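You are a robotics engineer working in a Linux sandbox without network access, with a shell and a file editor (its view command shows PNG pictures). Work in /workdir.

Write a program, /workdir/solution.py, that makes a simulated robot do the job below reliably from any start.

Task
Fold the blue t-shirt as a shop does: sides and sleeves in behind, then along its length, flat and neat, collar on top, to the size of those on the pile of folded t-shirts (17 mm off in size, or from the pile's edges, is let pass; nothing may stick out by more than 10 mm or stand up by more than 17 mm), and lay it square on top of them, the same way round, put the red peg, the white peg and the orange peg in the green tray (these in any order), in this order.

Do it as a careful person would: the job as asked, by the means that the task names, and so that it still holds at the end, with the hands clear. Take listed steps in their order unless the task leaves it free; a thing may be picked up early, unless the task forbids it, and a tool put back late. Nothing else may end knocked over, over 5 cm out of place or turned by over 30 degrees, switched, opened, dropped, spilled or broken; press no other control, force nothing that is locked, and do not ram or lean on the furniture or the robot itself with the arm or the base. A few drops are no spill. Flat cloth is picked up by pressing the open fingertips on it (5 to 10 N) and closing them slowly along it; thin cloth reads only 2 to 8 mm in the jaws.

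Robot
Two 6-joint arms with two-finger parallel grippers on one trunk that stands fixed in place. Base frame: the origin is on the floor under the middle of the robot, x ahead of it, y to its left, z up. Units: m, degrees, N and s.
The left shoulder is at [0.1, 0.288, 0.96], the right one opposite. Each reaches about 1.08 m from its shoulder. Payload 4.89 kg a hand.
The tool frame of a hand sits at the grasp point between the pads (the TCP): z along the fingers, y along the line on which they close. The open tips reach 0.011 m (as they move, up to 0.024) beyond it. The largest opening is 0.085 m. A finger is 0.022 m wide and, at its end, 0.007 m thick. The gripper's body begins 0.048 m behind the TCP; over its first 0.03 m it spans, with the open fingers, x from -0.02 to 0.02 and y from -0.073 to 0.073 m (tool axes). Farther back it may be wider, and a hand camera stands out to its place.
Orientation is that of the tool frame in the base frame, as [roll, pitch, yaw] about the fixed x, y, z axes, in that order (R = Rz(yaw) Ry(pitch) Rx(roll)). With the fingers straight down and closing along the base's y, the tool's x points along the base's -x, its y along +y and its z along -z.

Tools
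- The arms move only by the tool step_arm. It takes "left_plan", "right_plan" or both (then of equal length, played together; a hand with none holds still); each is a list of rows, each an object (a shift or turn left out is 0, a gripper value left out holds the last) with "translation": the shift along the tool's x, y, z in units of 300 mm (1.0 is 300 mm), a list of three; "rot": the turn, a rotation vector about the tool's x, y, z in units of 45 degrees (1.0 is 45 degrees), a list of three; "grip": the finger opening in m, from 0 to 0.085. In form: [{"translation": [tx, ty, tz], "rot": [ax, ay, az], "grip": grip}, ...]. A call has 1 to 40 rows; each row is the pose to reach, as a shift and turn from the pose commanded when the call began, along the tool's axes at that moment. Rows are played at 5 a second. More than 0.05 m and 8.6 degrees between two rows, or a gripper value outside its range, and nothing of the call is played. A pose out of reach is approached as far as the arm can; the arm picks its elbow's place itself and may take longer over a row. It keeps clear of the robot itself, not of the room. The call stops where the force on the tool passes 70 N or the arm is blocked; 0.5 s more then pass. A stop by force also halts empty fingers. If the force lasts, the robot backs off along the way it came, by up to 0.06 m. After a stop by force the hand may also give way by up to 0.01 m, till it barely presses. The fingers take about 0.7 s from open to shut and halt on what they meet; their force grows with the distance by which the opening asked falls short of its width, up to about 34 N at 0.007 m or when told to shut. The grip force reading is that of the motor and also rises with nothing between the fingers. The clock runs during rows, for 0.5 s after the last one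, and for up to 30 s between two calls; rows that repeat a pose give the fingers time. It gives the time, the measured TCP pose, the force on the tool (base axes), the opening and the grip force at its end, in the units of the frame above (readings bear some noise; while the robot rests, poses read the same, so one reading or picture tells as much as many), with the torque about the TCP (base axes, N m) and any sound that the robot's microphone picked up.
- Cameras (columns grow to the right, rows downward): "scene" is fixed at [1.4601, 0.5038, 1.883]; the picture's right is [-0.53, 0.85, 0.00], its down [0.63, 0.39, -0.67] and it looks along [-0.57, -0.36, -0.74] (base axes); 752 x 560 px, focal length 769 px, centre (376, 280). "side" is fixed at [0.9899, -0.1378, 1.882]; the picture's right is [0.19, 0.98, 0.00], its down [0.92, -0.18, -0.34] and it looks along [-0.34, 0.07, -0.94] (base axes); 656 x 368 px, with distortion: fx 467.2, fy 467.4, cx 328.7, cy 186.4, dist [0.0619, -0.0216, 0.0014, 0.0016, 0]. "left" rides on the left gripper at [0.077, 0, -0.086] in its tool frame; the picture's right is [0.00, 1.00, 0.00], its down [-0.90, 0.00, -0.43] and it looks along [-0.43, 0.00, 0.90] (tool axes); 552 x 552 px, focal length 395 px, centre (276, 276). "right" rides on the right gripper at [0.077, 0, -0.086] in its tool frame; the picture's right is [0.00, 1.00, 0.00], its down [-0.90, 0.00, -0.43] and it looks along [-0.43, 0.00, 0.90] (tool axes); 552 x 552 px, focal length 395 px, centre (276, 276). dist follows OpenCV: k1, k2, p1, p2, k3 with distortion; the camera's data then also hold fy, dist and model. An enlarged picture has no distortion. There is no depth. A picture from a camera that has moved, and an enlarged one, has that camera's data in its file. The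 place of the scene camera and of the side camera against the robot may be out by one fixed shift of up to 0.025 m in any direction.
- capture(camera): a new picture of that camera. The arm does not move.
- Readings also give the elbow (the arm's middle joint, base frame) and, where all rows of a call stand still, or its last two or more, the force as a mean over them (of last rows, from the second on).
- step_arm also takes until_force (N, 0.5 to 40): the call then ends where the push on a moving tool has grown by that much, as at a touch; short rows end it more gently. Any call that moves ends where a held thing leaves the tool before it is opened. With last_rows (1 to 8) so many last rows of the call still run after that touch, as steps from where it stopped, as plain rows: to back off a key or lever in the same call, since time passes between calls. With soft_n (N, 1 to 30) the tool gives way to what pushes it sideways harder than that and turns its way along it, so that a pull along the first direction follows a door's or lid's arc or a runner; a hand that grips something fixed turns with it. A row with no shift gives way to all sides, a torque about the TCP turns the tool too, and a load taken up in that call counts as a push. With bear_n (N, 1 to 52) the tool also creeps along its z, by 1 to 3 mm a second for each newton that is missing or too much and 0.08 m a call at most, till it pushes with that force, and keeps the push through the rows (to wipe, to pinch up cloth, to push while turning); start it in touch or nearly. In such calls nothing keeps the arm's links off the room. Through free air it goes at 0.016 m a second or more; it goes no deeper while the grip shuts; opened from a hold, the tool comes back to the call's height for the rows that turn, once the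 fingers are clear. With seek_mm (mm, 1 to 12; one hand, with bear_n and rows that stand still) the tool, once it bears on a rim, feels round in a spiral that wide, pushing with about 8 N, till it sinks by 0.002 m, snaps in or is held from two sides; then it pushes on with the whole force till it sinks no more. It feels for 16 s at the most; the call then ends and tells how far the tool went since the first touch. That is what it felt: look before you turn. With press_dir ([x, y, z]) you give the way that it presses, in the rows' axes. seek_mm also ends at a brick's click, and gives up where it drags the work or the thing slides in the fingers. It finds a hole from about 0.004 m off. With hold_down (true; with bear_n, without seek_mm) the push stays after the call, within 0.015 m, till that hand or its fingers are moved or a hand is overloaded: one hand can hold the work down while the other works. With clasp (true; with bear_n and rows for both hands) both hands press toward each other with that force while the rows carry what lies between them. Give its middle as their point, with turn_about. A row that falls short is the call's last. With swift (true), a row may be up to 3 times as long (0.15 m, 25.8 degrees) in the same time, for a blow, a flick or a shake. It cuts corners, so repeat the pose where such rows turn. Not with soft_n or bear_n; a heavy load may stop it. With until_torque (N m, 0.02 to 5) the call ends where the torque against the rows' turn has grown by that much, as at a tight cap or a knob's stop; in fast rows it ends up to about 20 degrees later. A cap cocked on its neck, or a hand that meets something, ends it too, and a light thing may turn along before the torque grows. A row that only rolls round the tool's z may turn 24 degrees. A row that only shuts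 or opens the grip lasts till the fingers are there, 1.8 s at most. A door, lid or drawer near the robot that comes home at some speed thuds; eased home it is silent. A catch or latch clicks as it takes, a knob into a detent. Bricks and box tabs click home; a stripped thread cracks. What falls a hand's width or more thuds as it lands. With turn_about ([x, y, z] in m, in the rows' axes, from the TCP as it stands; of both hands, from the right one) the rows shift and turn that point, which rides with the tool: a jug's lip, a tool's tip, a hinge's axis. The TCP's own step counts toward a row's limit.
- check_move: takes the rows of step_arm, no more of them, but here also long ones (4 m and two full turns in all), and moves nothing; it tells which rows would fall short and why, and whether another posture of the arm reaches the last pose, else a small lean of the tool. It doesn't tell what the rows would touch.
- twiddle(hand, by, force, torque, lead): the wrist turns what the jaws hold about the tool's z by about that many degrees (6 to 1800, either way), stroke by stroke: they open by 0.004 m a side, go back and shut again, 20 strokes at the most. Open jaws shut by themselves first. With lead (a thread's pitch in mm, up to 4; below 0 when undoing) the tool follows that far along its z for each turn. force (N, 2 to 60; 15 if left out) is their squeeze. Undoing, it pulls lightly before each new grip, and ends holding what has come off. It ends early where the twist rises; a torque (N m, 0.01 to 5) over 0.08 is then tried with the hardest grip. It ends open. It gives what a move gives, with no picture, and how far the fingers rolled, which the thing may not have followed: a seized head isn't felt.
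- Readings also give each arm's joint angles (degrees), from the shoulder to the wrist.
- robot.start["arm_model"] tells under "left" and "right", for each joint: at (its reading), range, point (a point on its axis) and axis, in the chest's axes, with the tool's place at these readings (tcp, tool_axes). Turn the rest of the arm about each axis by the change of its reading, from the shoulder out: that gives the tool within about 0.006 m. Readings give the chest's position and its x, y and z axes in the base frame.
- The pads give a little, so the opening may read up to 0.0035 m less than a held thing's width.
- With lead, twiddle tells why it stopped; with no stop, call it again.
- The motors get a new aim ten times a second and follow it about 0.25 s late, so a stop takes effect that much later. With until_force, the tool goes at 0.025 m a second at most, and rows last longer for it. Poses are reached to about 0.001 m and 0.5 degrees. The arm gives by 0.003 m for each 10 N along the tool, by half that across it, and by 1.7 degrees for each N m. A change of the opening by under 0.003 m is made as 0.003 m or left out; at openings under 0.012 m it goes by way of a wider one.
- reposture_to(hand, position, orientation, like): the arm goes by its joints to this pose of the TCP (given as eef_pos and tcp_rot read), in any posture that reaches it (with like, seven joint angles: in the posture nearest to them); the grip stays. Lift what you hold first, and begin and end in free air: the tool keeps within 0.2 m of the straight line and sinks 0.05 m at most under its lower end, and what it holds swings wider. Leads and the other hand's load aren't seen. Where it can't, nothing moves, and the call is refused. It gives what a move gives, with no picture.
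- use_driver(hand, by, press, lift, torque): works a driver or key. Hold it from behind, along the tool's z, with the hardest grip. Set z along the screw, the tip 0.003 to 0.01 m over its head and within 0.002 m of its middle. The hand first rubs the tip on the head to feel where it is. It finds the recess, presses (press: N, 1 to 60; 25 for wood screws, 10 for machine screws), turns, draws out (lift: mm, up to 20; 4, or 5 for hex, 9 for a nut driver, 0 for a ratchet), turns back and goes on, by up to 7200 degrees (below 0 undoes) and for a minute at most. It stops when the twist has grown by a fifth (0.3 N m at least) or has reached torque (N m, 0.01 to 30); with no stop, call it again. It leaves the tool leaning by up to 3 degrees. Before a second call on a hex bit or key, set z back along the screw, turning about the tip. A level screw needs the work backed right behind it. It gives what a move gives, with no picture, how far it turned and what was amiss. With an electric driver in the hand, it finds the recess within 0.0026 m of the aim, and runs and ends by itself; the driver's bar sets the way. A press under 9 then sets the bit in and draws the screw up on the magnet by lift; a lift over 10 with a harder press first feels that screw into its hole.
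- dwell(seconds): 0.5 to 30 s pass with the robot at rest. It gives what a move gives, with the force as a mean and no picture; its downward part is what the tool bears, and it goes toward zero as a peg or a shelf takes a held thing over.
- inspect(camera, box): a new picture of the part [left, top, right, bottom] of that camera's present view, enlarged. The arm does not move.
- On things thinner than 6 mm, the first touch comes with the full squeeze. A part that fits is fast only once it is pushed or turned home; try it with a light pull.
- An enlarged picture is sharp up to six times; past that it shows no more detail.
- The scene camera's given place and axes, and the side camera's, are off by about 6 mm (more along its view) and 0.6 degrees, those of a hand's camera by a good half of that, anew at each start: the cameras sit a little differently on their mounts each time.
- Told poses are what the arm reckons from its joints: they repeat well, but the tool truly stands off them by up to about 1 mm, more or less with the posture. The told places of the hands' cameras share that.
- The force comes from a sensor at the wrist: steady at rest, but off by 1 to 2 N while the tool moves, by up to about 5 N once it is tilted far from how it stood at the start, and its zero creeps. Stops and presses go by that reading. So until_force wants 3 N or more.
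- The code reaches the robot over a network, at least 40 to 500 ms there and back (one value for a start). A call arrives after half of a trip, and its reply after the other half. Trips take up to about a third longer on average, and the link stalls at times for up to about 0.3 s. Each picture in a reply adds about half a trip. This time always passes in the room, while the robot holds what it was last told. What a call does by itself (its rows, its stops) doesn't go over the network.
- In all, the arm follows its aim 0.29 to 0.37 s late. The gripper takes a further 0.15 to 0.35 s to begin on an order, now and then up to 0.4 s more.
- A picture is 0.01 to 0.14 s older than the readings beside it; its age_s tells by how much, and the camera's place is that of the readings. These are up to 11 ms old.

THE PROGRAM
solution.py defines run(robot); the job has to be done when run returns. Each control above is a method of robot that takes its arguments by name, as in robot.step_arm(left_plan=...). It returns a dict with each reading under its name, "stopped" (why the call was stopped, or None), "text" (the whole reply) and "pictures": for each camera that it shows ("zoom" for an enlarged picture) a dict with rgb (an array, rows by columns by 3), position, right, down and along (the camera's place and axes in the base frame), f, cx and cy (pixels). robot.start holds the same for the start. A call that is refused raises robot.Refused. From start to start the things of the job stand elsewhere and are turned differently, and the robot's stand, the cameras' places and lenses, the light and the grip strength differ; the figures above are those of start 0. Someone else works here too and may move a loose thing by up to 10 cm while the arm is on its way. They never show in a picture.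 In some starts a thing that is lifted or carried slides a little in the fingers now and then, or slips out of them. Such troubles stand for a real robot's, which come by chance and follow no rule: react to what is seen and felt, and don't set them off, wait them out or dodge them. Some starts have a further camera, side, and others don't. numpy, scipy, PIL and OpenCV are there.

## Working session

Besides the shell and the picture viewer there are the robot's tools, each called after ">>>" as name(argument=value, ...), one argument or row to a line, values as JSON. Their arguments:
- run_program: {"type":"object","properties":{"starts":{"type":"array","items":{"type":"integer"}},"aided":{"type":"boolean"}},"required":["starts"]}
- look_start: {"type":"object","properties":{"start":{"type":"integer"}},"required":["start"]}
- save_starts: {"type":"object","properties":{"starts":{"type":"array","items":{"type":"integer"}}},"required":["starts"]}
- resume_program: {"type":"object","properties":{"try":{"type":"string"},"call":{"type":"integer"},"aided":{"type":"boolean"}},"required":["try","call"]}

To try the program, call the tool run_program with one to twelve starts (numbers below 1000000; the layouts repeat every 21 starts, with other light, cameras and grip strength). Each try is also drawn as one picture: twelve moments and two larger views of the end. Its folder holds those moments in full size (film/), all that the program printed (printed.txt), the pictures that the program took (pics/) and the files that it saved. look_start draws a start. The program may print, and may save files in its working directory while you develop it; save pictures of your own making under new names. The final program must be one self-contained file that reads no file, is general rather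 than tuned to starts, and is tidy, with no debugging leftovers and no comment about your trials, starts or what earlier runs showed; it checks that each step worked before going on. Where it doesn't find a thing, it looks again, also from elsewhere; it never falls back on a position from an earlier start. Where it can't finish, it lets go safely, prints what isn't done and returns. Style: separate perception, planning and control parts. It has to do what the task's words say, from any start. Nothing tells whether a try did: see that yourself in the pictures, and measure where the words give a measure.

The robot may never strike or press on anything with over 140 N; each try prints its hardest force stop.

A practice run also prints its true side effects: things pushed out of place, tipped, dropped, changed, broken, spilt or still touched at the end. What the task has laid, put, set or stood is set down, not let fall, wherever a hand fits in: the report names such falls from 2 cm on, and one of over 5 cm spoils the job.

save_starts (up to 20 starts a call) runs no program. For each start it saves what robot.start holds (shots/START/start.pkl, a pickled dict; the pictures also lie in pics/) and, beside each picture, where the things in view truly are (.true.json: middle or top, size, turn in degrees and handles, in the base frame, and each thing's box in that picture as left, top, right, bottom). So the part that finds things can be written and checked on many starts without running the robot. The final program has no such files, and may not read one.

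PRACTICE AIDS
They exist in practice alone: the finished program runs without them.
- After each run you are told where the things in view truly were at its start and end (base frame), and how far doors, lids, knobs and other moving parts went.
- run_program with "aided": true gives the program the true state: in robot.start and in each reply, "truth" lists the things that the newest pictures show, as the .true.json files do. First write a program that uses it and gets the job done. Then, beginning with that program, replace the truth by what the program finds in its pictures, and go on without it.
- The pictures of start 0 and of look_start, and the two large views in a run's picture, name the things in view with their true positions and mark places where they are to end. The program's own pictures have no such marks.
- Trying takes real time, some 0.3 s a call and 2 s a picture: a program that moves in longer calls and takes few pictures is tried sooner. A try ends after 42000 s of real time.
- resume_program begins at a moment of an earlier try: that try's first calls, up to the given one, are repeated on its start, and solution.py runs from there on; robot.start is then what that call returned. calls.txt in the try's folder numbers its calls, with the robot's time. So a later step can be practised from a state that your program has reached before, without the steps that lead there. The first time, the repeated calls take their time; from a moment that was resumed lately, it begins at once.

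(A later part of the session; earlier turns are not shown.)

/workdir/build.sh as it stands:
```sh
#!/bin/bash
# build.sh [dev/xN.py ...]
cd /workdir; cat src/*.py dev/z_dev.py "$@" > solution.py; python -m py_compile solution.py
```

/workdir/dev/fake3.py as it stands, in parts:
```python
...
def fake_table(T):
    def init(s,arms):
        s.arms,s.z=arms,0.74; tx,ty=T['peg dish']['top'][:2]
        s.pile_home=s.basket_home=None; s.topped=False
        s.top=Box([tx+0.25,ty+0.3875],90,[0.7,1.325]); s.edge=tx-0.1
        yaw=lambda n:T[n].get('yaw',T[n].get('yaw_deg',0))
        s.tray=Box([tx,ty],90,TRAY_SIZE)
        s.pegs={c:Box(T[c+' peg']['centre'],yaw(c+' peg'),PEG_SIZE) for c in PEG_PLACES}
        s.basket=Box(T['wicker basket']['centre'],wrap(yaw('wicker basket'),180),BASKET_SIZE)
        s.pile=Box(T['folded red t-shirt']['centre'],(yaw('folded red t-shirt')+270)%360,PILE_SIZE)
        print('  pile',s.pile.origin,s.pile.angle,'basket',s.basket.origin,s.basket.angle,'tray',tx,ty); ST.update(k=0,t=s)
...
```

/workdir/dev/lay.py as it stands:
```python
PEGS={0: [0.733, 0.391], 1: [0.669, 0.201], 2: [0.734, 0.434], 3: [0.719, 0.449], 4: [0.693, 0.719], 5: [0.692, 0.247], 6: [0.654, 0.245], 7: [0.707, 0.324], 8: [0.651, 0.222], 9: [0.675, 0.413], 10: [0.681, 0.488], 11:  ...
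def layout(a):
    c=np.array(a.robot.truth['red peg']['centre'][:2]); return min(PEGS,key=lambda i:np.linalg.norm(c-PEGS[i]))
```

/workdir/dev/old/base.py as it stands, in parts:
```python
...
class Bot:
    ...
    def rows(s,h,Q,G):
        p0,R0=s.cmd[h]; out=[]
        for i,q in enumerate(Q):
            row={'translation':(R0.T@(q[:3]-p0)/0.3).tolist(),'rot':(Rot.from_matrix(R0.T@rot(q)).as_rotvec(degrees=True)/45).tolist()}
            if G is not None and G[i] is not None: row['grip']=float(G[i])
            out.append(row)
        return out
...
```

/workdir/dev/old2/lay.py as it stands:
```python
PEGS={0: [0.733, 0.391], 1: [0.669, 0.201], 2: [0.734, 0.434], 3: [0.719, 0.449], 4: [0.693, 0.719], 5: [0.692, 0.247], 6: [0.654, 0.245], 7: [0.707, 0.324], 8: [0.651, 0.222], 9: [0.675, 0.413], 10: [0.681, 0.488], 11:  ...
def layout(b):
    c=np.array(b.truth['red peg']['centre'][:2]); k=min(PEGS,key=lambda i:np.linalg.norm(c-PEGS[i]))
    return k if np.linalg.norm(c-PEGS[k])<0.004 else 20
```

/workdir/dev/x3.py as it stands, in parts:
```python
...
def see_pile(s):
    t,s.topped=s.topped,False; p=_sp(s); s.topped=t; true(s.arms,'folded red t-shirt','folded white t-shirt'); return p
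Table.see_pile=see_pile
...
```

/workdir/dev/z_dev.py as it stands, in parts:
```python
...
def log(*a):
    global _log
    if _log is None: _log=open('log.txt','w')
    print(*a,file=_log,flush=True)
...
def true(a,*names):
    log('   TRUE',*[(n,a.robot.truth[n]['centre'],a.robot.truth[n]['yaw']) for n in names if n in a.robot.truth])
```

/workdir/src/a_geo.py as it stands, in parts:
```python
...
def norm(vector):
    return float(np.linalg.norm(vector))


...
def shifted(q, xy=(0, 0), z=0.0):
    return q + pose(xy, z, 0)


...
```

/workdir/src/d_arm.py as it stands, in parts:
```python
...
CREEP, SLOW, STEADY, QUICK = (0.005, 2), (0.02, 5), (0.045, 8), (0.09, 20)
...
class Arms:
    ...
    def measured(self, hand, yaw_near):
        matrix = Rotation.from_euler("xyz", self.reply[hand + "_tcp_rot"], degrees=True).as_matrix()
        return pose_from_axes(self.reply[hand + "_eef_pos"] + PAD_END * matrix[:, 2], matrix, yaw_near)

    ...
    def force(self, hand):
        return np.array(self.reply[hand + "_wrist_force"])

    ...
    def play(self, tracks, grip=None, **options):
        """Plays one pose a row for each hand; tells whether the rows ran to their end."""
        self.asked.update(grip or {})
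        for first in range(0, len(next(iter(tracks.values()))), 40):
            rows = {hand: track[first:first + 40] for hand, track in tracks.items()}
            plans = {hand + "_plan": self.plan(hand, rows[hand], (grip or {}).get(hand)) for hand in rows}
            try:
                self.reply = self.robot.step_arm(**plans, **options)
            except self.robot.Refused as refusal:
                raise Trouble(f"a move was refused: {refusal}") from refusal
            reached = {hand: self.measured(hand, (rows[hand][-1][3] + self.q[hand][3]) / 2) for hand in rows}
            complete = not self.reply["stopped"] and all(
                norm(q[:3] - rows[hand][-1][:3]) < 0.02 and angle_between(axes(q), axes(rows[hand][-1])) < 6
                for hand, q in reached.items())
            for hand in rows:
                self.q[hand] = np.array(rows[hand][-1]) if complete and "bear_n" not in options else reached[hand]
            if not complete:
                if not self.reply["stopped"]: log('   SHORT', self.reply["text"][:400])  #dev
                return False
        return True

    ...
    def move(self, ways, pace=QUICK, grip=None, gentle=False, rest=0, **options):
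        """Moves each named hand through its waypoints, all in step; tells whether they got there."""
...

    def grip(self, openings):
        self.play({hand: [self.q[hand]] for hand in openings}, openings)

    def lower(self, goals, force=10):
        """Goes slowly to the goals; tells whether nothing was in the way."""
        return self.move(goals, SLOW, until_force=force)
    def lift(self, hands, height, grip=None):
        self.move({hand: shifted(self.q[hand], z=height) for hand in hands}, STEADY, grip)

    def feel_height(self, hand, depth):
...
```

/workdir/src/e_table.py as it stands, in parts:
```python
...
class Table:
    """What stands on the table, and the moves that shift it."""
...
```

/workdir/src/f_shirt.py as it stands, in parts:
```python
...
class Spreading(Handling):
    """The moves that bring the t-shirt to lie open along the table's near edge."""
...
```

>>> run_program(
  starts=[0,4,13,16,6,9,10,2,7,11,8,18],
  aided=true,
)

```text
start 0: the program ran to its end; ended at 587 s after 267 calls; force stops 0; side effects: none; picture: runs/018_start0/film.png
truly, at the start (base frame, m): blue t-shirt middle [0.955, 0.29, 0.775], its own corners (two of the hem, then the upper outer ends) [[1.0, 0.264, 0.747], [0.935, 0.277, 0.747], [0.867, 0.279, 0.747], [1.024, 0.32, 0.747]], the middle of its top edge [0.902, 0.311, 0.768], 20% lying open; red peg middle [0.733, 0.391, 0.748], turned -5.0 degrees; peg dish top [0.73, -0.54, 0.744], turned -90.0 degrees; white peg middle [0.71, 0.256, 0.748], turned -8.0 degrees; orange peg middle [0.808, 0.061, 0.748], turned 2.0 degrees
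truly, at the end (base frame, m): blue t-shirt middle [0.949, 0.292, 0.774], its own corners (two of the hem, then the upper outer ends) [[0.995, 0.268, 0.747], [0.93, 0.279, 0.747], [0.862, 0.28, 0.747], [1.018, 0.323, 0.747]], the middle of its top edge [0.894, 0.313, 0.765], 20% lying open; red peg middle [0.753, -0.544, 0.752], turned -90.0 degrees; peg dish top [0.727, -0.54, 0.744], turned -90.0 degrees; white peg middle [0.698, -0.543, 0.752], turned -90.0 degrees; orange peg middle [0.725, -0.545, 0.753], turned -84.0 degrees; green tray middle [0.727, -0.54, 0.757], turned -90.0 degrees

start 4: the program ran to its end; ended at 482 s after 210 calls; force stops 0; side effects: none; picture: runs/018_start4/film.png
truly, at the start (base frame, m): blue t-shirt middle [0.905, 0.592, 0.775], its own corners (two of the hem, then the upper outer ends) [[0.952, 0.569, 0.747], [0.887, 0.578, 0.747], [0.819, 0.576, 0.747], [0.973, 0.625, 0.747]], the middle of its top edge [0.851, 0.609, 0.768], 21% lying open; red peg middle [0.693, 0.719, 0.748], turned 66.0 degrees; peg dish top [0.68, -0.19, 0.744], turned -90.0 degrees; white peg middle [0.665, 0.61, 0.748], turned 17.0 degrees; orange peg middle [0.707, 0.486, 0.748], turned -101.0 degrees; green tray middle [0.68, -0.19, 0.757], turned -90.0 degrees
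truly, at the end (base frame, m): blue t-shirt middle [0.905, 0.592, 0.775], its own corners (two of the hem, then the upper outer ends) [[0.952, 0.569, 0.747], [0.887, 0.578, 0.747], [0.819, 0.576, 0.747], [0.973, 0.625, 0.747]], the middle of its top edge [0.851, 0.609, 0.768], 21% lying open; red peg middle [0.713, -0.193, 0.752], turned -90.0 degrees; peg dish top [0.682, -0.19, 0.744], turned -90.0 degrees; white peg middle [0.658, -0.193, 0.752], turned -90.0 degrees; orange peg middle [0.685, -0.193, 0.752], turned 87.0 degrees

start 13: the program ran to its end; ended at 449 s after 235 calls; force stops 0; side effects: none; picture: runs/018_start13/film.png
truly, at the start (base frame, m): blue t-shirt middle [0.901, 0.025, 0.775], its own corners (two of the hem, then the upper outer ends) [[0.947, 0.001, 0.747], [0.882, 0.011, 0.747], [0.814, 0.011, 0.747], [0.969, 0.057, 0.747]], the middle of its top edge [0.847, 0.044, 0.768], 20% lying open; red peg middle [0.694, 0.081, 0.748], turned 74.0 degrees; peg dish top [0.68, -0.79, 0.744], turned -90.0 degrees; white peg middle [0.667, -0.006, 0.748], turned -12.0 degrees; orange peg middle [0.679, -0.102, 0.748], turned 159.0 degrees; wicker basket middle [0.902, 0.019, 0.775], turned -4.0 degrees; green tray middle [0.68, -0.79, 0.757], turned -90.0 degrees
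truly, at the end (base frame, m): blue t-shirt middle [0.897, 0.012, 0.774], its own corners (two of the hem, then the upper outer ends) [[0.945, -0.011, 0.747], [0.879, -0.002, 0.747], [0.811, -0.004, 0.747], [0.965, 0.045, 0.747]], the middle of its top edge [0.842, 0.032, 0.765], 21% lying open; red peg middle [0.705, -0.792, 0.752], turned -90.0 degrees; peg dish top [0.679, -0.79, 0.744], turned -90.0 degrees; white peg middle [0.65, -0.793, 0.752], turned -90.0 degrees; orange peg middle [0.677, -0.789, 0.752], turned 90.0 degrees; green tray middle [0.679, -0.79, 0.757], turned -90.0 degrees
Not done: folding the t-shirt onto the pile; a move with the t-shirt was stopped: stopped in row 3 (right hand): the held thing left the tool; the commanded pose is now the measured one.

start 16: the program ran to its end; ended at 468 s after 241 calls; force stops 0; side effects: none; picture: runs/018_start16/film.png
truly, at the start (base frame, m): blue t-shirt middle [0.896, -0.003, 0.775], its own corners (two of the hem, then the upper outer ends) [[0.948, -0.011, 0.747], [0.883, -0.022, 0.747], [0.818, -0.044, 0.747], [0.951, 0.049, 0.747]], the middle of its top edge [0.839, -0.002, 0.768], 20% lying open; red peg middle [0.667, 0.075, 0.748], turned 26.0 degrees; peg dish top [0.68, -0.79, 0.744], turned -90.0 degrees; white peg middle [0.654, -0.018, 0.748], turned -30.0 degrees; orange peg middle [0.651, -0.157, 0.748], turned -72.0 degrees
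truly, at the end (base frame, m): blue t-shirt middle [0.888, -0.007, 0.774], its own corners (two of the hem, then the upper outer ends) [[0.94, -0.014, 0.747], [0.875, -0.026, 0.747], [0.811, -0.048, 0.747], [0.942, 0.046, 0.747]], the middle of its top edge [0.829, -0.006, 0.765], 21% lying open; red peg middle [0.711, -0.786, 0.752], turned -90.0 degrees; peg dish top [0.68, -0.79, 0.744], turned -90.0 degrees; white peg middle [0.656, -0.784, 0.752], turned -91.0 degrees; orange peg middle [0.679, -0.787, 0.752], turned 87.0 degrees; green tray middle [0.68, -0.79, 0.757], turned -90.0 degrees
Not done: folding the t-shirt onto the pile; a move with the t-shirt was stopped: stopped in row 4 (right hand): the held thing left the tool; the commanded pose is now the measured one.

start 6: the program ran to its end; ended at 575 s after 243 calls; force stops 0; side effects: none; picture: runs/018_start6/film.png
truly, at the start (base frame, m): blue t-shirt middle [0.907, 0.119, 0.775], its own corners (two of the hem, then the upper outer ends) [[0.958, 0.11, 0.747], [0.893, 0.1, 0.747], [0.829, 0.079, 0.747], [0.962, 0.17, 0.747]], the middle of its top edge [0.85, 0.12, 0.768], 20% lying open; red peg middle [0.654, 0.245, 0.748], turned 92.0 degrees; peg dish top [0.68, -0.69, 0.744], turned -90.0 degrees; white peg middle [0.65, 0.168, 0.748], turned -3.0 degrees; orange peg middle [0.64, 0.069, 0.748], turned 117.0 degrees; wicker basket middle [0.91, 0.114, 0.775], turned 13.0 degrees
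truly, at the end (base frame, m): blue t-shirt middle [0.918, 0.044, 0.773], its own corners (two of the hem, then the upper outer ends) [[0.971, 0.053, 0.747], [0.913, 0.022, 0.747], [0.856, -0.019, 0.747], [0.954, 0.111, 0.747]], the middle of its top edge [0.859, 0.031, 0.764], 21% lying open; red peg middle [0.706, -0.697, 0.752], turned -90.0 degrees; peg dish top [0.68, -0.69, 0.744], turned -90.0 degrees; white peg middle [0.651, -0.694, 0.752], turned -90.0 degrees; orange peg middle [0.681, -0.699, 0.752], turned -92.0 degrees; green tray middle [0.68, -0.69, 0.757], turned -90.0 degrees

start 9: the program ran to its end; ended at 545 s after 286 calls; force stops 0; side effects: none; picture: runs/018_start9/film.png
truly, at the start (base frame, m): blue t-shirt middle [0.905, 0.298, 0.775], its own corners (two of the hem, then the upper outer ends) [[0.95, 0.272, 0.747], [0.885, 0.285, 0.747], [0.817, 0.288, 0.747], [0.974, 0.327, 0.747]], the middle of its top edge [0.852, 0.319, 0.768], 20% lying open; red peg middle [0.675, 0.413, 0.748], turned -71.0 degrees; peg dish top [0.68, -0.49, 0.744], turned -90.0 degrees; white peg middle [0.664, 0.321, 0.748], turned 6.0 degrees; orange peg middle [0.662, 0.113, 0.748], turned -89.0 degrees; wicker basket middle [0.905, 0.292, 0.775], turned -7.0 degrees
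truly, at the end (base frame, m): blue t-shirt middle [0.907, 0.291, 0.774], its own corners (two of the hem, then the upper outer ends) [[0.953, 0.266, 0.747], [0.888, 0.277, 0.747], [0.82, 0.278, 0.747], [0.976, 0.322, 0.747]], the middle of its top edge [0.852, 0.312, 0.765], 21% lying open; red peg middle [0.711, -0.49, 0.752], turned -90.0 degrees; peg dish top [0.682, -0.49, 0.744], turned -90.0 degrees; white peg middle [0.655, -0.49, 0.752], turned -90.0 degrees; orange peg middle [0.684, -0.491, 0.753], turned 89.0 degrees; green tray middle [0.682, -0.49, 0.757], turned -90.0 degrees

start 10: the program ran to its end; ended at 516 s after 266 calls; force stops 0; side effects: none; picture: runs/018_start10/film.png
truly, at the start (base frame, m): blue t-shirt middle [0.903, 0.449, 0.775], its own corners (two of the hem, then the upper outer ends) [[0.952, 0.431, 0.747], [0.886, 0.434, 0.747], [0.818, 0.426, 0.747], [0.967, 0.489, 0.747]], the middle of its top edge [0.848, 0.462, 0.768], 20% lying open; red peg middle [0.681, 0.488, 0.748], turned 77.0 degrees; peg dish top [0.68, -0.39, 0.744], turned -90.0 degrees; white peg middle [0.679, 0.384, 0.748], turned -22.0 degrees; orange peg middle [0.715, 0.27, 0.748], turned -90.0 degrees
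truly, at the end (base frame, m): blue t-shirt middle [0.903, 0.449, 0.775], its own corners (two of the hem, then the upper outer ends) [[0.952, 0.431, 0.747], [0.886, 0.434, 0.747], [0.818, 0.426, 0.747], [0.967, 0.489, 0.747]], the middle of its top edge [0.848, 0.462, 0.768], 20% lying open; red peg middle [0.706, -0.387, 0.752], turned 91.0 degrees; peg dish top [0.679, -0.39, 0.744], turned -89.0 degrees; white peg middle [0.651, -0.388, 0.752], turned 91.0 degrees; orange peg middle [0.679, -0.392, 0.752], turned 90.0 degrees; green tray middle [0.679, -0.39, 0.757], turned -89.0 degrees

start 2: the program ran to its end; ended at 602 s after 266 calls; force stops 0; side effects: none; picture: runs/018_start2/film.png
truly, at the start (base frame, m): blue t-shirt middle [0.957, 0.379, 0.775], its own corners (two of the hem, then the upper outer ends) [[0.998, 0.346, 0.747], [0.936, 0.37, 0.747], [0.87, 0.384, 0.747], [1.031, 0.396, 0.747]], the middle of its top edge [0.909, 0.409, 0.768], 20% lying open; red peg middle [0.734, 0.434, 0.748], turned -92.0 degrees; peg dish top [0.73, -0.44, 0.744], turned -90.0 degrees; white peg middle [0.712, 0.353, 0.748], turned -2.0 degrees; orange peg middle [0.691, 0.177, 0.748], turned -88.0 degrees
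truly, at the end (base frame, m): blue t-shirt middle [0.956, 0.38, 0.774], its own corners (two of the hem, then the upper outer ends) [[0.997, 0.347, 0.748], [0.936, 0.37, 0.747], [0.868, 0.383, 0.747], [1.03, 0.398, 0.747]], the middle of its top edge [0.906, 0.41, 0.765], 21% lying open; red peg middle [0.757, -0.439, 0.752], turned 90.0 degrees; peg dish top [0.73, -0.44, 0.744], turned -90.0 degrees; white peg middle [0.703, -0.441, 0.752], turned -90.0 degrees; orange peg middle [0.728, -0.441, 0.752], turned -87.0 degrees; green tray middle [0.73, -0.44, 0.757], turned -90.0 degrees

start 7: the program ran to its end; ended at 480 s after 241 calls; force stops 0; side effects: none; picture: runs/018_start7/film.png
truly, at the start (base frame, m): blue t-shirt middle [0.951, 0.151, 0.775], its own corners (two of the hem, then the upper outer ends) [[1.002, 0.141, 0.747], [0.937, 0.133, 0.747], [0.872, 0.114, 0.747], [1.008, 0.201, 0.747]], the middle of its top edge [0.894, 0.154, 0.768], 20% lying open; red peg middle [0.707, 0.324, 0.748], turned 123.0 degrees; peg dish top [0.73, -0.64, 0.744], turned -90.0 degrees; white peg middle [0.704, 0.193, 0.748], turned 11.0 degrees; orange peg middle [0.701, 0.1, 0.748], turned -42.0 degrees
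truly, at the end (base frame, m): blue t-shirt middle [0.949, 0.148, 0.774], its own corners (two of the hem, then the upper outer ends) [[1.001, 0.138, 0.747], [0.936, 0.129, 0.747], [0.87, 0.109, 0.747], [1.005, 0.198, 0.747]], the middle of its top edge [0.89, 0.151, 0.765], 20% lying open; red peg middle [0.756, -0.639, 0.752], turned 89.0 degrees; peg dish top [0.73, -0.64, 0.744], turned -90.0 degrees; white peg middle [0.701, -0.64, 0.752], turned -90.0 degrees; orange peg middle [0.728, -0.641, 0.752], turned -90.0 degrees; green tray middle [0.73, -0.64, 0.757], turned -90.0 degrees

start 11: the program ran to its end; ended at 395 s after 202 calls; force stops 0; side effects: none; picture: runs/018_start11/film.png
truly, at the start (base frame, m): blue t-shirt middle [0.95, 0.536, 0.775], its own corners (two of the hem, then the upper outer ends) [[0.995, 0.51, 0.747], [0.93, 0.524, 0.747], [0.862, 0.527, 0.747], [1.02, 0.564, 0.747]], the middle of its top edge [0.897, 0.558, 0.768], 20% lying open; red peg middle [0.715, 0.6, 0.748], turned -18.0 degrees; peg dish top [0.73, -0.24, 0.744], turned -90.0 degrees; white peg middle [0.696, 0.542, 0.748], turned 0.0 degrees; orange peg middle [0.717, 0.467, 0.748], turned -79.0 degrees
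truly, at the end (base frame, m): blue t-shirt middle [0.95, 0.536, 0.775], its own corners (two of the hem, then the upper outer ends) [[0.995, 0.51, 0.747], [0.93, 0.524, 0.747], [0.862, 0.527, 0.747], [1.02, 0.564, 0.747]], the middle of its top edge [0.897, 0.558, 0.768], 20% lying open; red peg middle [0.755, -0.246, 0.752], turned -90.0 degrees; peg dish top [0.729, -0.24, 0.744], turned -90.0 degrees; white peg middle [0.7, -0.243, 0.752], turned -91.0 degrees; orange peg middle [0.728, -0.248, 0.752], turned -90.0 degrees

start 8: the program ran to its end; ended at 510 s after 242 calls; force stops 0; side effects: none; picture: runs/018_start8/film.png
truly, at the start (base frame, m): blue t-shirt middle [0.904, 0.129, 0.775], its own corners (two of the hem, then the upper outer ends) [[0.95, 0.105, 0.747], [0.885, 0.116, 0.747], [0.817, 0.116, 0.747], [0.972, 0.161, 0.747]], the middle of its top edge [0.85, 0.149, 0.768], 20% lying open; red peg middle [0.651, 0.222, 0.748], turned -29.0 degrees; peg dish top [0.68, -0.69, 0.744], turned -90.0 degrees; white peg middle [0.669, 0.101, 0.748], turned -12.0 degrees; orange peg middle [0.748, -0.121, 0.748], turned -115.0 degrees
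truly, at the end (base frame, m): blue t-shirt middle [0.892, 0.137, 0.774], its own corners (two of the hem, then the upper outer ends) [[0.939, 0.113, 0.747], [0.874, 0.122, 0.747], [0.806, 0.121, 0.747], [0.96, 0.17, 0.747]], the middle of its top edge [0.837, 0.157, 0.764], 21% lying open; red peg middle [0.706, -0.693, 0.752], turned -90.0 degrees; peg dish top [0.678, -0.69, 0.744], turned -90.0 degrees; white peg middle [0.651, -0.694, 0.752], turned -90.0 degrees; orange peg middle [0.679, -0.692, 0.752], turned 92.0 degrees; green tray middle [0.678, -0.69, 0.757], turned -90.0 degrees

start 18: the program ran to its end; ended at 499 s after 253 calls; force stops 0; side effects: none; picture: runs/018_start18/film.png
truly, at the start (base frame, m): blue t-shirt middle [0.876, 0.43, 0.775], its own corners (two of the hem, then the upper outer ends) [[0.921, 0.403, 0.747], [0.857, 0.418, 0.747], [0.789, 0.422, 0.747], [0.947, 0.458, 0.747]], the middle of its top edge [0.824, 0.453, 0.768], 20% lying open; red peg middle [0.645, 0.436, 0.748], turned 163.0 degrees; peg dish top [0.68, -0.39, 0.744], turned -90.0 degrees; white peg middle [0.645, 0.377, 0.748], turned 8.0 degrees; orange peg middle [0.683, 0.153, 0.748], turned -135.0 degrees; wicker basket middle [0.877, 0.425, 0.775], turned -9.0 degrees
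truly, at the end (base frame, m): blue t-shirt middle [0.88, 0.433, 0.774], its own corners (two of the hem, then the upper outer ends) [[0.925, 0.406, 0.747], [0.861, 0.42, 0.747], [0.793, 0.423, 0.747], [0.95, 0.461, 0.747]], the middle of its top edge [0.826, 0.456, 0.765], 20% lying open; red peg middle [0.713, -0.399, 0.752], turned -90.0 degrees; peg dish top [0.681, -0.39, 0.744], turned -90.0 degrees; white peg middle [0.657, -0.39, 0.752], turned 90.0 degrees; orange peg middle [0.686, -0.392, 0.752], turned -92.0 degrees; green tray middle [0.681, -0.39, 0.757], turned -90.0 degrees
```

```bash
cd /workdir; for n in 0 4 13 16 6 9 10 2 7 11 8 18; do echo "== $n"; grep -E "SHORT|TROUBLE|NOT DONE|found pile|push|TRUE|left the tool|found basket" runs/018_start$n/log.txt | sed -E "s/\('folded //g; s/ t-shirt'//g; s/  +/ /g; s/^(#[0-9]+).*(stopped in row [0-9]+ \([a-z]+ hand\): the held).*/\1 \2/; s/found //; s/, 0\.7[0-9]+\]/]/g" | cut -c1-250 | tr '\n' ';' | cut -c1-1500; echo; done
```

```text
== 0
 basket [0.958 0.287] -6; pile [ 1.022 -0.429] 162.8; basket [0.956 0.288] -6; basket [1.154 0.348] 0; pile [ 1.021 -0.429] 162.6; TRUE red, [1.025, -0.428], -107.0) white, [1.024, -0.423], -110.0);#141 stopped in row 2 (right hand): the held; pile [ 0.761 -0.195] 265.3; TRUE red, [0.763, -0.198], -5.0) white, [0.766, -0.199], -9.0);#152 stopped in row 1 (left hand): the held; pile [ 0.76 -0.194] 265.1; TRUE red, [0.763, -0.198], -5.0) white, [0.766, -0.199], -9.0); push right [ 0.966 -0.434] 185.09199141764094; pile [ 0.956 -0.434] 185.1; TRUE red, [0.959, -0.433], -85.0) white, [0.961, -0.429], -88.0); push right [ 1.021 -0.432] 175.09263200989264; pile [ 1.018 -0.429] 176.0; TRUE red, [1.022, -0.429], -93.0) white, [1.022, -0.431], -96.0); basket [1.155 0.352] -2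; basket [0.951 0.289] -6;#233 stopped in row 10 (right hand): the held;

== 4
 basket [0.906 0.585] -4; pile [ 0.955 -0.071] 197.9; pile [ 0.955 -0.071] 197.6; TRUE red, [0.955, -0.068], -73.0) white, [0.953, -0.061], -76.0); pile [ 0.958 -0.25 ] 198.3; TRUE red, [0.957, -0.247], -73.0) white, [0.954, -0.238], -76.0); pile [ 0.958 -0.25 ] 198.4; TRUE red, [0.957, -0.247], -73.0) white, [0.954, -0.238], -76.0); pile [0.712 0.026] 267.2; TRUE red, [0.713, 0.023], -4.0) white, [0.714, 0.021], -7.0); pile [0.712 0.026] 266.9; TRUE red, [0.713, 0.023], -4.0) white, [0.714, 0.021], -7.0); push left [ 0.961 -0.068] 206.8995118370878; pile [ 0.956 -0.074] 207.7; TRUE red, [0.956, -0.071], -63.0) white, [0.953, -0.073], -66.0);

== 13
 basket [0.904 0.005] -6; pile [ 0.894 -0.762] 188.0; basket [0.905 0.006] -4; basket [1.112 0.135] 0; pile [ 0.895 -0.761] 188.0; TRUE red, [0.896, -0.762], -83.0) white, [0.896, -0.755], -85.0);#148 stopped in row 2 (right hand): the held; pile [ 0.703 -0.199] 268.8; TRUE red, [0.705, -0.203], -2.0) white, [0.706, -0.205], -5.0);#159 stopped in row 3 (right hand): the held;NOT DONE folding the t-shirt onto the pile a move with the t-shirt was stopped: stopped in row 3 (right hand): the held thing left the tool; the commanded pose is now the measured one; pile [ 0.703 -0.199] 268.7; TRUE red, [0.705, -0.203], -2.0) white, [0.706, -0.205], -5.0); push right [ 0.9 -0.761] 178.66805103472592; pile [ 0.889 -0.758] 179.1; TRUE red, [0.89, -0.759], -92.0) white, [0.889, -0.761], -94.0); basket [1.113 0.133] 0; basket [ 0.903 -0.008] -4;

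== 16
 basket [ 0.905 -0.008] 14; pile [ 0.914 -0.73 ] 215.3; basket [ 0.894 -0.01 ] 14; basket [1.124 0.14 ] -2; pile [ 0.914 -0.731] 214.6; TRUE red, [0.909, -0.734], -57.0) white, [0.905, -0.735], -59.0); pile [ 0.718 -0.201] 269.7; TRUE red, [0.715, -0.209], -2.0) white, [0.715, -0.211], -5.0);#158 stopped in row 4 (right hand): the held;NOT DONE folding the t-shirt onto the pile a move with the t-shirt was stopped: stopped in row 4 (right hand): the held thing left the tool; the commanded pose is now the measured one; pile [ 0.718 -0.202] 268.7; TRUE red, [0.715, -0.209], -2.0) white, [0.715, -0.211], -5.0); push right [ 0.903 -0.671] 178.74287432181393; pile [ 0.894 -0.667] 179.8; TRUE red, [0.889, -0.668], -92.0) white, [0.888, -0.67], -94.0); push right [ 0.914 -0.742] 209.82729078417344; pile [ 0.916 -0.739] 211.6; TRUE red, [0.911, -0.74], -61.0) white, [0.909, -0.744], -64.0); basket [1.134 0.138] 0; basket [ 0.889 -0.012] 14;

== 6
 basket [0.91 0.114] 14; pile [ 1.004 -0.695] 159.9; basket [0.923 0.043] 32; basket [1.112 0.245] 0; pile [ 1.003 -0.695] 159.9; TRUE red, [1.007, -0.692], -111.0) white, [1.005, -0.684], -114.0); pile [ 0.708 -0.193] 267.1; TRUE red, [0.71, -0.193], -4.0) white, [0.716, -0.193], -8.0);#160 stopped in row 1 (left hand): the held; pile [ 0.708 -0.193] 267.0; TRUE red, [0.71, -0.193], -4.0) white, [0.716, -0.193], -8.0); push right [ 0.954 -0.701] 186.95637514176343; pile [ 0.952 -0.699] 186.6; TRUE red, [0.953, -0.696], -83.0) white, [0.958, -0.695], -86.0); push right [ 1.004 -0.702] 166.6107816628723; pile [ 1.002 -0.702] 172.4; TRUE red, [1.005, -0.697], -100.0) white, [1.006, -0.705], -103.0); basket [1.113 0.243] 0; basket [0.924 0.038] 32;

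== 9
 basket [0.899 0.287] -6; pile [ 0.927 -0.417] 158.9;#34 stopped in row 12 (right hand): the held; basket [0.9 0.288] -6; basket [1.106 0.339] 0;#129 stopped in row 3 (left hand): the held;TROUBLE a move with the t-shirt was stopped: stopped in row 3 (left hand): the held thing left the tool; the commanded pose is now the measured one; pile [ 0.927 -0.416] 158.7; TRUE red, [0.924, -0.414], -111.0) white, [0.923, -0.407], -114.0); pile [ 0.713 -0.199] 265.4; TRUE red, [0.711, -0.201], -6.0) white, [0.713, -0.203], -8.0);#188 stopped in row 1 (left hand): the held; pile [ 0.713 -0.198] 265.3; TRUE red, [0.711, -0.201], -6.0) white, [0.713, -0.203], -8.0); push right [ 0.915 -0.413] 165.28816138568465; pile [ 0.911 -0.411] 164.4; TRUE red, [0.908, -0.409], -105.0) white, [0.906, -0.408], -107.0); basket [1.11 0.34] 0; basket [0.901 0.28 ] -4;

== 10
 basket [0.905 0.442] 2; pile [ 0.926 -0.289] 166.7; pile [ 0.926 -0.288] 165.9; TRUE red, [0.925, -0.288], -103.0) white, [0.924, -0.287], -106.0); pile [ 0.926 -0.309] 166.9; TRUE red, [0.925, -0.309], -103.0) white, [0.923, -0.308], -105.0);#92 stopped in row 1 (right hand): the held; pile [ 0.926 -0.308] 167.0; TRUE red, [0.925, -0.309], -103.0) white, [0.923, -0.308], -105.0);#129 stopped in row 2 (right hand): the held; pile [ 0.712 -0.169] 265.2; TRUE red, [0.713, -0.172], -6.0) white, [0.715, -0.173], -8.0);#140 stopped in row 1 (right hand): the held; pile [ 0.713 -0.168] 266.5; TRUE red, [0.713, -0.172], -6.0) white, [0.715, -0.173], -8.0); push right [ 0.898 -0.303] 186.47779573222266; pile [ 0.893 -0.303] 185.6; TRUE red, [0.893, -0.304], -84.0) white, [0.893, -0.298], -87.0); push right [ 0.893 -0.277] 175.56285493492942; pile [ 0.893 -0.282] 179.5; TRUE red, [0.892, -0.281], -92.0) white, [0.89, -0.282], -93.0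); push right [ 0.893 -0.297] 179.46382339047335; pile [ 0.893 -0.294] 177.1; TRUE red, [0.892, -0.294], -92.0) white, [0.889, -0.296], -94.0); push right [ 0.897 -0.268] 167.08965303795117; pile [ 0.895 -0.271] 169.6; TRUE red, [0.895, -0.271], -100.0) white, [0.892, -0.276], -101.0); push right [ 0.928 -0.281] 159.62637741684586; pile [ 0.931 -0.284] 161.0; TRUE red, [0.931, -0.283], -109.0) white, [0.928, -0.281], -110.0);

== 2
 basket [0.96 0.373] -16; pile [ 0.968 -0.472] 164.3; basket [0.958 0.374] -16; basket [1.154 0.371] 0; pile [ 0.968 -0.472] 164.3; TRUE red, [0.968, -0.473], -106.0) white, [0.967, -0.469], -109.0);#137 stopped in row 2 (right hand): the held; pile [ 0.77 -0.194] 266.7; TRUE red, [0.77, -0.199], -4.0) white, [0.772, -0.2], -7.0); pile [ 0.76 -0.198] 268.4; TRUE red, [0.76, -0.203], -2.0) white, [0.761, -0.204], -5.0);#151 stopped in row 1 (right hand): the held; pile [ 0.76 -0.198] 268.5; TRUE red, [0.76, -0.203], -2.0) white, [0.761, -0.204], -5.0); push right [ 0.948 -0.414] 188.51837062201201; pile [ 0.941 -0.413] 188.8; TRUE red, [0.94, -0.415], -82.0) white, [0.941, -0.408], -84.0); push right [ 0.942 -0.48 ] 168.78607007763134; pile [ 0.941 -0.478] 168.3; TRUE red, [0.94, -0.478], -102.0) white, [0.938, -0.481], -104.0); basket [1.155 0.372] 0; basket [0.959 0.372] -14;

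== 7
 basket [0.958 0.146] 12; pile [ 0.95 -0.601] 185.5; basket [0.956 0.144] 12; basket [1.154 0.291] 0; pile [ 0.951 -0.601] 185.7; TRUE red, [0.952, -0.602], -85.0) white, [0.953, -0.597], -88.0);#154 stopped in row 1 (right hand): the held; pile [ 0.763 -0.198] 268.6; TRUE red, [0.764, -0.203], -3.0) white, [0.765, -0.205], -6.0);#165 stopped in row 1 (left hand): the held; pile [ 0.763 -0.198] 268.1; TRUE red, [0.764, -0.203], -3.0) white, [0.765, -0.205], -6.0); push right [ 0.946 -0.602] 188.11247798279737; pile [ 0.935 -0.601] 189.1; TRUE red, [0.937, -0.602], -82.0) white, [0.938, -0.596], -85.0); basket [1.155 0.289] 0; basket [0.954 0.142] 12;

== 11
 basket [0.953 0.536] -8; pile [ 0.968 -0.193] 208.7; pile [ 0.968 -0.193] 208.8; TRUE red, [0.97, -0.19], -62.0) white, [0.966, -0.192], -65.0); pile [ 0.969 -0.311] 208.7; TRUE red, [0.971, -0.309], -62.0) white, [0.966, -0.305], -65.0); pile [ 0.969 -0.311] 209.0; TRUE red, [0.971, -0.309], -62.0) white, [0.966, -0.305], -65.0);#113 stopped in row 2 (right hand): the held; pile [ 0.759 -0.024] 268.1; TRUE red, [0.761, -0.024], -3.0) white, [0.757, -0.024], -6.0); pile [ 0.759 -0.024] 268.0; TRUE red, [0.761, -0.024], -3.0) white, [0.757, -0.024], -6.0); push right [ 0.964 -0.195] 207.99246248948282; pile [ 0.962 -0.203] 208.5; TRUE red, [0.964, -0.2], -62.0) white, [0.961, -0.197], -65.0);#180 stopped in row 6 (left hand): the held;

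== 8
 basket [0.913 0.13 ] -4; pile [ 0.912 -0.688] 150.4;#32 stopped in row 10 (right hand): the held; basket [0.911 0.131] -4; basket [1.124 0.245] 0;#102 stopped in row 1 (left hand): the held; pile [ 0.913 -0.689] 151.4; TRUE red, [0.916, -0.686], -119.0) white, [0.914, -0.678], -122.0); pile [ 0.705 -0.193] 267.2; TRUE red, [0.707, -0.195], -5.0) white, [0.709, -0.196], -8.0); pile [ 0.705 -0.193] 267.1; TRUE red, [0.707, -0.195], -5.0) white, [0.709, -0.196], -8.0); push right [ 0.923 -0.629] 177.0896017240143;#173 stopped in row 2 (right hand): the held; pile [ 0.915 -0.624] 177.8; TRUE red, [0.918, -0.622], -94.0) white, [0.917, -0.627], -96.0); push right [ 0.904 -0.69 ] 157.8257927740615; pile [ 0.904 -0.689] 157.7; TRUE red, [0.907, -0.686], -113.0) white, [0.904, -0.683], -115.0); basket [1.125 0.243] 0; basket [0.903 0.138] -2;

== 18
 basket [0.873 0.427] -8; pile [ 0.92 -0.43] 206.1; basket [0.874 0.428] -8; basket [1.112 0.428] 0;#95 stopped in row 1 (left hand): the held; pile [ 0.92 -0.43] 206.1; TRUE red, [0.917, -0.43], -65.0) white, [0.914, -0.429], -67.0);#131 stopped in row 2 (right hand): the held; pile [ 0.714 -0.178] 267.0; TRUE red, [0.712, -0.181], -4.0) white, [0.715, -0.184], -7.0); pile [ 0.706 -0.174] 268.9; TRUE red, [0.704, -0.177], -2.0) white, [0.705, -0.18], -5.0);#145 stopped in row 1 (left hand): the held; pile [ 0.706 -0.174] 269.2; TRUE red, [0.704, -0.177], -2.0) white, [0.705, -0.18], -5.0); push right [ 0.929 -0.427] 199.1695095277277; pile [ 0.925 -0.428] 200.0; TRUE red, [0.923, -0.428], -71.0) white, [0.922, -0.425], -74.0); basket [1.113 0.429] 0; basket [0.878 0.429] -6;#235 stopped in row 13 (left hand): the held;
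```

```bash
cd /workdir && f(){ grep -E "^#($2) " runs/018_start$1/log.txt | sed -E 's/ R[0-9]+//; s/  +/ /g; s/\[ /[/g; s/ \]/]/g; s/; the comm.*//; s/the force on the tool changed.*/TOUCH/' | cut -c1-220; echo; }; f 0 "13[3-9]|14[0-2]|14[6-9]|15[0-5]"; f 8 "10[0-3]|17[0-4]"; f 10 "8[9]|9[0-4]"; f 9 "12[6-9]"
```

```text
#133 t299+8.5 37r | l [0.756 0.062 0.731] [70 0 0] F[-1.7 0.8 3.7] w0.0857 
#134 t300+1.5 2r | l [0.756 0.061 0.78] [70 0 0] F[-1.5 0.2 -1.2] w0.0851 
#135 t302+2.0 5r | l [0.794 0.069 0.993] [0 -8 -2] F[-0.1 0.4 -0.9] w0.0851 
#136 t305+2.7 7r | r [0.964 -0.427 1.019] [0 14 0] F[1.9 1.6 0.6] w0.0847 
#137 PIC right the_pile
#138 t308+2.8 4r | r [1.024 -0.43 0.82] [-54 12 -16] F[1.1 1.5 1.1] w0.0847 
#139 t311+3.2 4r | r [1.024 -0.43 0.777] [-54 12 -16] F[2.4 0.9 1.4] w0.0847 stopped in row 4 (right hand): TOUCH
#140 t319+8.2 36r | r [0.757 -0.203 0.765] [53 1 0] F[8.1 0.2 14.9] w0.0864 
#141 t321+1.4 2r | r [0.753 -0.204 0.806] [53 0 0] F[0.6 0.1 0.7] w0.0847 stopped in row 2 (right hand): the held thing left the tool
#142 t322+1.8 4r | r [0.804 -0.2 1.02] [0 -12 0] F[0.2 0.1 0.5] w0.0847 
#146 t334+3.3 3r | l [0.689 -0.017 0.752] [0 24 0] F[-2.8 -0.9 -0.3] w0.0604 | r [0.824 -0.016 0.748] [0 0 0] F[0.7 0.6 1.2] w0.06 
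#147 t335+1.2 1r | l [0.689 -0.017 0.747] [0 24 0] F[-2.5 -1.1 0.3] w0.0604 | r [0.824 -0.016 0.743] [0 0 0] F[1. -0.1 0.7] w0.06 
#148 t336+1.3 1r | l [0.689 -0.017 0.744] [0 24 0] F[-2.4 -0.5 0.] w0.0604 | r [0.824 -0.016 0.74] [0 0 0] F[0.8 0.9 0.6] w0.06 
#149 t337+1.2 1r | l [0.689 -0.017 0.744] [0 24 0] F[-3.1 0.1 5.7] w0.0604 | r [0.824 -0.016 0.739] [0 0 0] F[-0.3 -0.4 4.1] w0.06 
#150 t339+1.3 1r | r [0.824 -0.016 0.739] [0 0 0] F[-0.8 -0.7 5.4] w0.0604 
#151 t340+1.2 1r | r [0.824 -0.016 0.739] [0 0 0] F[-1. -0.8 7.3] w0.0604 
#152 t342+2.1 1r | l [0.689 -0.017 0.749] [0 25 0] F[-4.1 -1. 5.2] w0.0156 | r [0.825 -0.015 0.744] [0 0 0] F[0.3 0.6 2.8] w0.0 stopped in row 1 (left hand): the held thing left the tool
#153 t348+6.4 27r | l [0.685 -0.3 0.974] [-5 24 0] F[-2.3 -0.8 -0.2] w0.0 | r [0.818 -0.311 0.975] [-5 0 0] F[0.5 1.6 0.7] w0.0 
#154 t352+4.1 15r | l [0.698 -0.137 0.802] [-5 21 -38] F[-1.2 -1.3 0.7] w0.0 | r [0.832 -0.149 0.804] [-5 -3 -38] F[1.5 0.3 0.] w0.0 
#155 t354+1.6 3r | l [0.698 -0.137 0.805] [-5 21 -38] F[-1.2 -1. 0.8] w0.03 | r [0.832 -0.149 0.807] [-5 -3 -38] F[1.5 0.7 0.4] w0.03 

#100 t190+1.1 1r | l [0.888 0.053 0.743] [38 0 0] F[-1.8 -0.2 3.6] w0.0404 | r [0.626 -0.175 0.743] [-113 0 0] F[0.1 0. 0.3] w0.04 
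#101 t191+1.2 1r | l [0.888 0.053 0.743] [38 0 0] F[-2.1 0.3 4.9] w0.0404 | r [0.626 -0.175 0.742] [-113 0 0] F[-0.6 -0.8 5.7] w0.04 
#102 t193+2.0 1r | l [0.888 0.053 0.744] [38 0 0] F[-1.3 -0.2 4.4] w0.0 | r [0.625 -0.175 0.743] [-113 0 0] F[0.4 -0.6 1.1] w0.0 stopped in row 1 (left hand): the held thing left the tool
#103 t196+2.9 10r | l [0.776 0.055 1.189] [90 30 0] F[-0.2 -0.7 -0.6] w0.0 | r [0.777 -0.275 1.189] [-90 30 0] F[0. -0.7 -0.5] w0.0 
#170 t376+9.0 40r | r [0.937 -0.302 0.729] [-93 -1 -9] F[0.4 7.4 11.8] w0.088 
#171 t382+5.7 24r | r [0.925 -0.523 0.726] [-93 -1 -9] F[1.1 6.7 10.4] w0.088 
#172 t383+1.1 1r | r [0.925 -0.518 0.726] [-93 -1 -10] F[-0.5 -8. 11.3] w0.088 
#173 t385+1.4 2r | r [0.925 -0.515 0.799] [-93 -2 -10] F[-0.4 -1.1 -0.7] w0.0852 stopped in row 2 (right hand): the held thing left the tool
#174 t387+2.2 6r | r [0.902 -0.611 1.022] [-1 6 -4] F[-0.2 -0.8 -0.5] w0.0852 

#89 t161+3.1 3r | l [0.84 0.239 0.748] [90 0 0] F[0.2 -0.1 0.3] w0.04 | r [0.839 -0.126 0.742] [-90 0 0] F[-0.9 -1.5 3.7] w0.04 
#90 t162+1.0 1r | l [0.84 0.239 0.743] [90 0 0] F[0. 0. 0.1] w0.04 | r [0.839 -0.126 0.741] [-90 0 0] F[-2.9 -2.6 11.9] w0.0404 
#91 t163+1.0 1r | l [0.84 0.239 0.743] [90 0 0] F[-1. 0.3 5.2] w0.04 | r [0.839 -0.126 0.741] [-90 0 0] F[-2.7 -2.3 11.5] w0.0404 
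#92 t165+1.6 1r | l [0.84 0.239 0.744] [90 0 0] F[0.6 -0.1 1.5] w0.0 | r [0.838 -0.126 0.743] [-90 0 0] F[-1.5 -1.8 3.9] w0.0 stopped in row 1 (right hand): the held thing left the tool
#93 t167+2.6 8r | l [0.776 0.246 1.129] [90 30 0] F[-0.4 0.4 0.1] w0.0 | r [0.776 -0.104 1.129] [-90 30 0] F[-1.2 -2.5 -0.5] w0.0 
#94 t169+2.0 6r | l [0.776 0.27 1.13] [90 30 0] F[-0.2 0.2 -0.2] w0.0 | r [0.776 -0.129 1.129] [-90 30 0] F[-1.4 -2.5 -0.2] w0.0 

#126 t229+0.9 1r | l [0.755 -0.129 0.743] [0 0 0] F[-1.4 0.6 4.6] w0.0395 | r [0.62 -0.127 0.747] [0 24 0] F[-1.8 0.8 7.9] w0.0399 
#127 t230+0.9 1r | l [0.755 -0.129 0.743] [0 0 0] F[-2. 1. 6.7] w0.0399 
#128 t232+2.1 1r | l [0.756 -0.128 0.745] [0 0 0] F[-1.6 2. 9.9] w0.0 | r [0.62 -0.127 0.748] [0 24 0] F[-5.1 0.2 11.3] w0.0 
#129 t233+1.2 20r | l [0.756 -0.124 0.767] [0 0 -1] F[-0.5 0.3 -0.3] w0.0 | r [0.62 -0.123 0.771] [0 24 -1] F[-1.9 0.6 2.1] w0.0 stopped in row 3 (left hand): the held thing left the tool
```

```bash
cd /workdir && f(){ grep -E "^#($2) " runs/018_start$1/log.txt | sed -E 's/ R[0-9]+//; s/  +/ /g; s/\[ /[/g; s/ \]/]/g; s/; the comm.*//; s/the force on the tool changed.*/TOUCH/' | cut -c1-160; echo; }; f 8 "14[3-9]|16[7-9]"; grep -h "table z" runs/018_start*/log.txt | tr '\n' ' '
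python - <<'E'
p='/workdir/src/d_arm.py'; s=open(p).read()
s=s.replace('''            for hand in rows:
                self.q[hand] = np.array(rows[hand][-1]) if complete and "bear_n" not in options else reached[hand]
''','''            for hand, q in reached.items():
                drifted = norm(q[:3] - rows[hand][-1][:3]) > 0.004 and norm(self.force(hand)) < 7
                self.q[hand] = q if drifted or not complete or "bear_n" in options else np.array(rows[hand][-1])
''')
s=s.replace('''    def grip(self, openings):
        self.play({hand: [self.q[hand]] for hand in openings}, openings)
''','''    def grip(self, openings):
        for _ in range(2):
            if self.play({hand: [self.q[hand]] for hand in openings}, openings):
                break
''')
s=s.replace('''        self.move({hand: shifted(self.q[hand], z=height) for hand in hands}, STEADY, grip)
''','''        """Raises the hands and takes their poses anew, since pressing leaves them off their aim."""
        self.move({hand: shifted(self.q[hand], z=height) for hand in hands}, STEADY, grip, rest=1)
        self.q.update({hand: self.measured(hand, self.q[hand][3]) for hand in hands})
''')
open(p,'w').write(s)
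E
cat > dev/x4.py <<'E'
_mr=Spreading.make_room
def mr(s):
    global PACKET_HOLD,PACKET_OPENING,HEM_HOLD
    n=layout(s.arms); k=ORDER.index(n)
    PACKET_HOLD,PACKET_OPENING=[(0.034,0.06),(0.028,0.05),(0.036,0.045)][k%3]
    HEM_HOLD=(0.014,0.02)[k%2]
    log('layout',n,PACKET_HOLD,PACKET_OPENING,HEM_HOLD); _mr(s)
Spreading.make_room=mr
_sp=Table.see_pile
def see_pile(s):
    p=_sp(s); true(s.arms,'folded red t-shirt','folded white t-shirt'); return p
Table.see_pile=see_pile
ROUNDS,SLACK=8,0.035
ORDER=[0,4,13,16,6,9,10,2,7,11,8,18]
E
./build.sh dev/lay.py dev/x4.py; cp -r src dev/src19
```

```text
#143 t300+1.3 2r | l [0.705 0.061 0.779] [55 0 0] F[-1.2 0.5 0.3] w0.0848 
#144 t302+1.9 5r | l [0.757 0.062 0.989] [0 -12 0] F[-0.9 0.9 0.7] w0.0848 
#145 t305+2.8 7r | r [0.893 -0.665 1.023] [0 5 -6] F[-0.3 -0.3 -0.1] w0.0852 
#146 PIC right the_pile
#147 t307+2.4 5r | r [0.914 -0.689 0.814] [-77 0 0] F[-0.1 -1.1 -0.4] w0.0852 
#148 t310+2.8 4r | r [0.913 -0.689 0.771] [-77 0 0] F[0.2 -0.6 -0.9] w0.0852 stopped in row 4 (right hand): TOUCH
#149 t319+9.0 40r | r [0.795 -0.2 0.764] [42 1 0] F[9.1 -0.7 14.7] w0.0864 
#167 PIC right the_pile
#168 t362+2.5 4r | r [0.579 -0.188 0.834] [-3 9 0] F[0.4 -0.8 -0.7] w0.0852 
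#169 t367+5.0 6r | r [0.577 -0.187 0.73] [-3 9 0] F[0.5 -1.1 -0.7] w0.0852 

table z 0.7405540609234221 right table z 0.7397530304617342 right table z 0.7403719999999999 right table z 0.740727 right table z 0.7406451523083929 left table z 0.740718 right table z 0.7402541218468441 right table z 0.7404720304617343 right table z 0.7392540304617342 right table z 0.7402350304617342 right table z 0.7394720304617343 right table z 0.7405541218468442 right 
```

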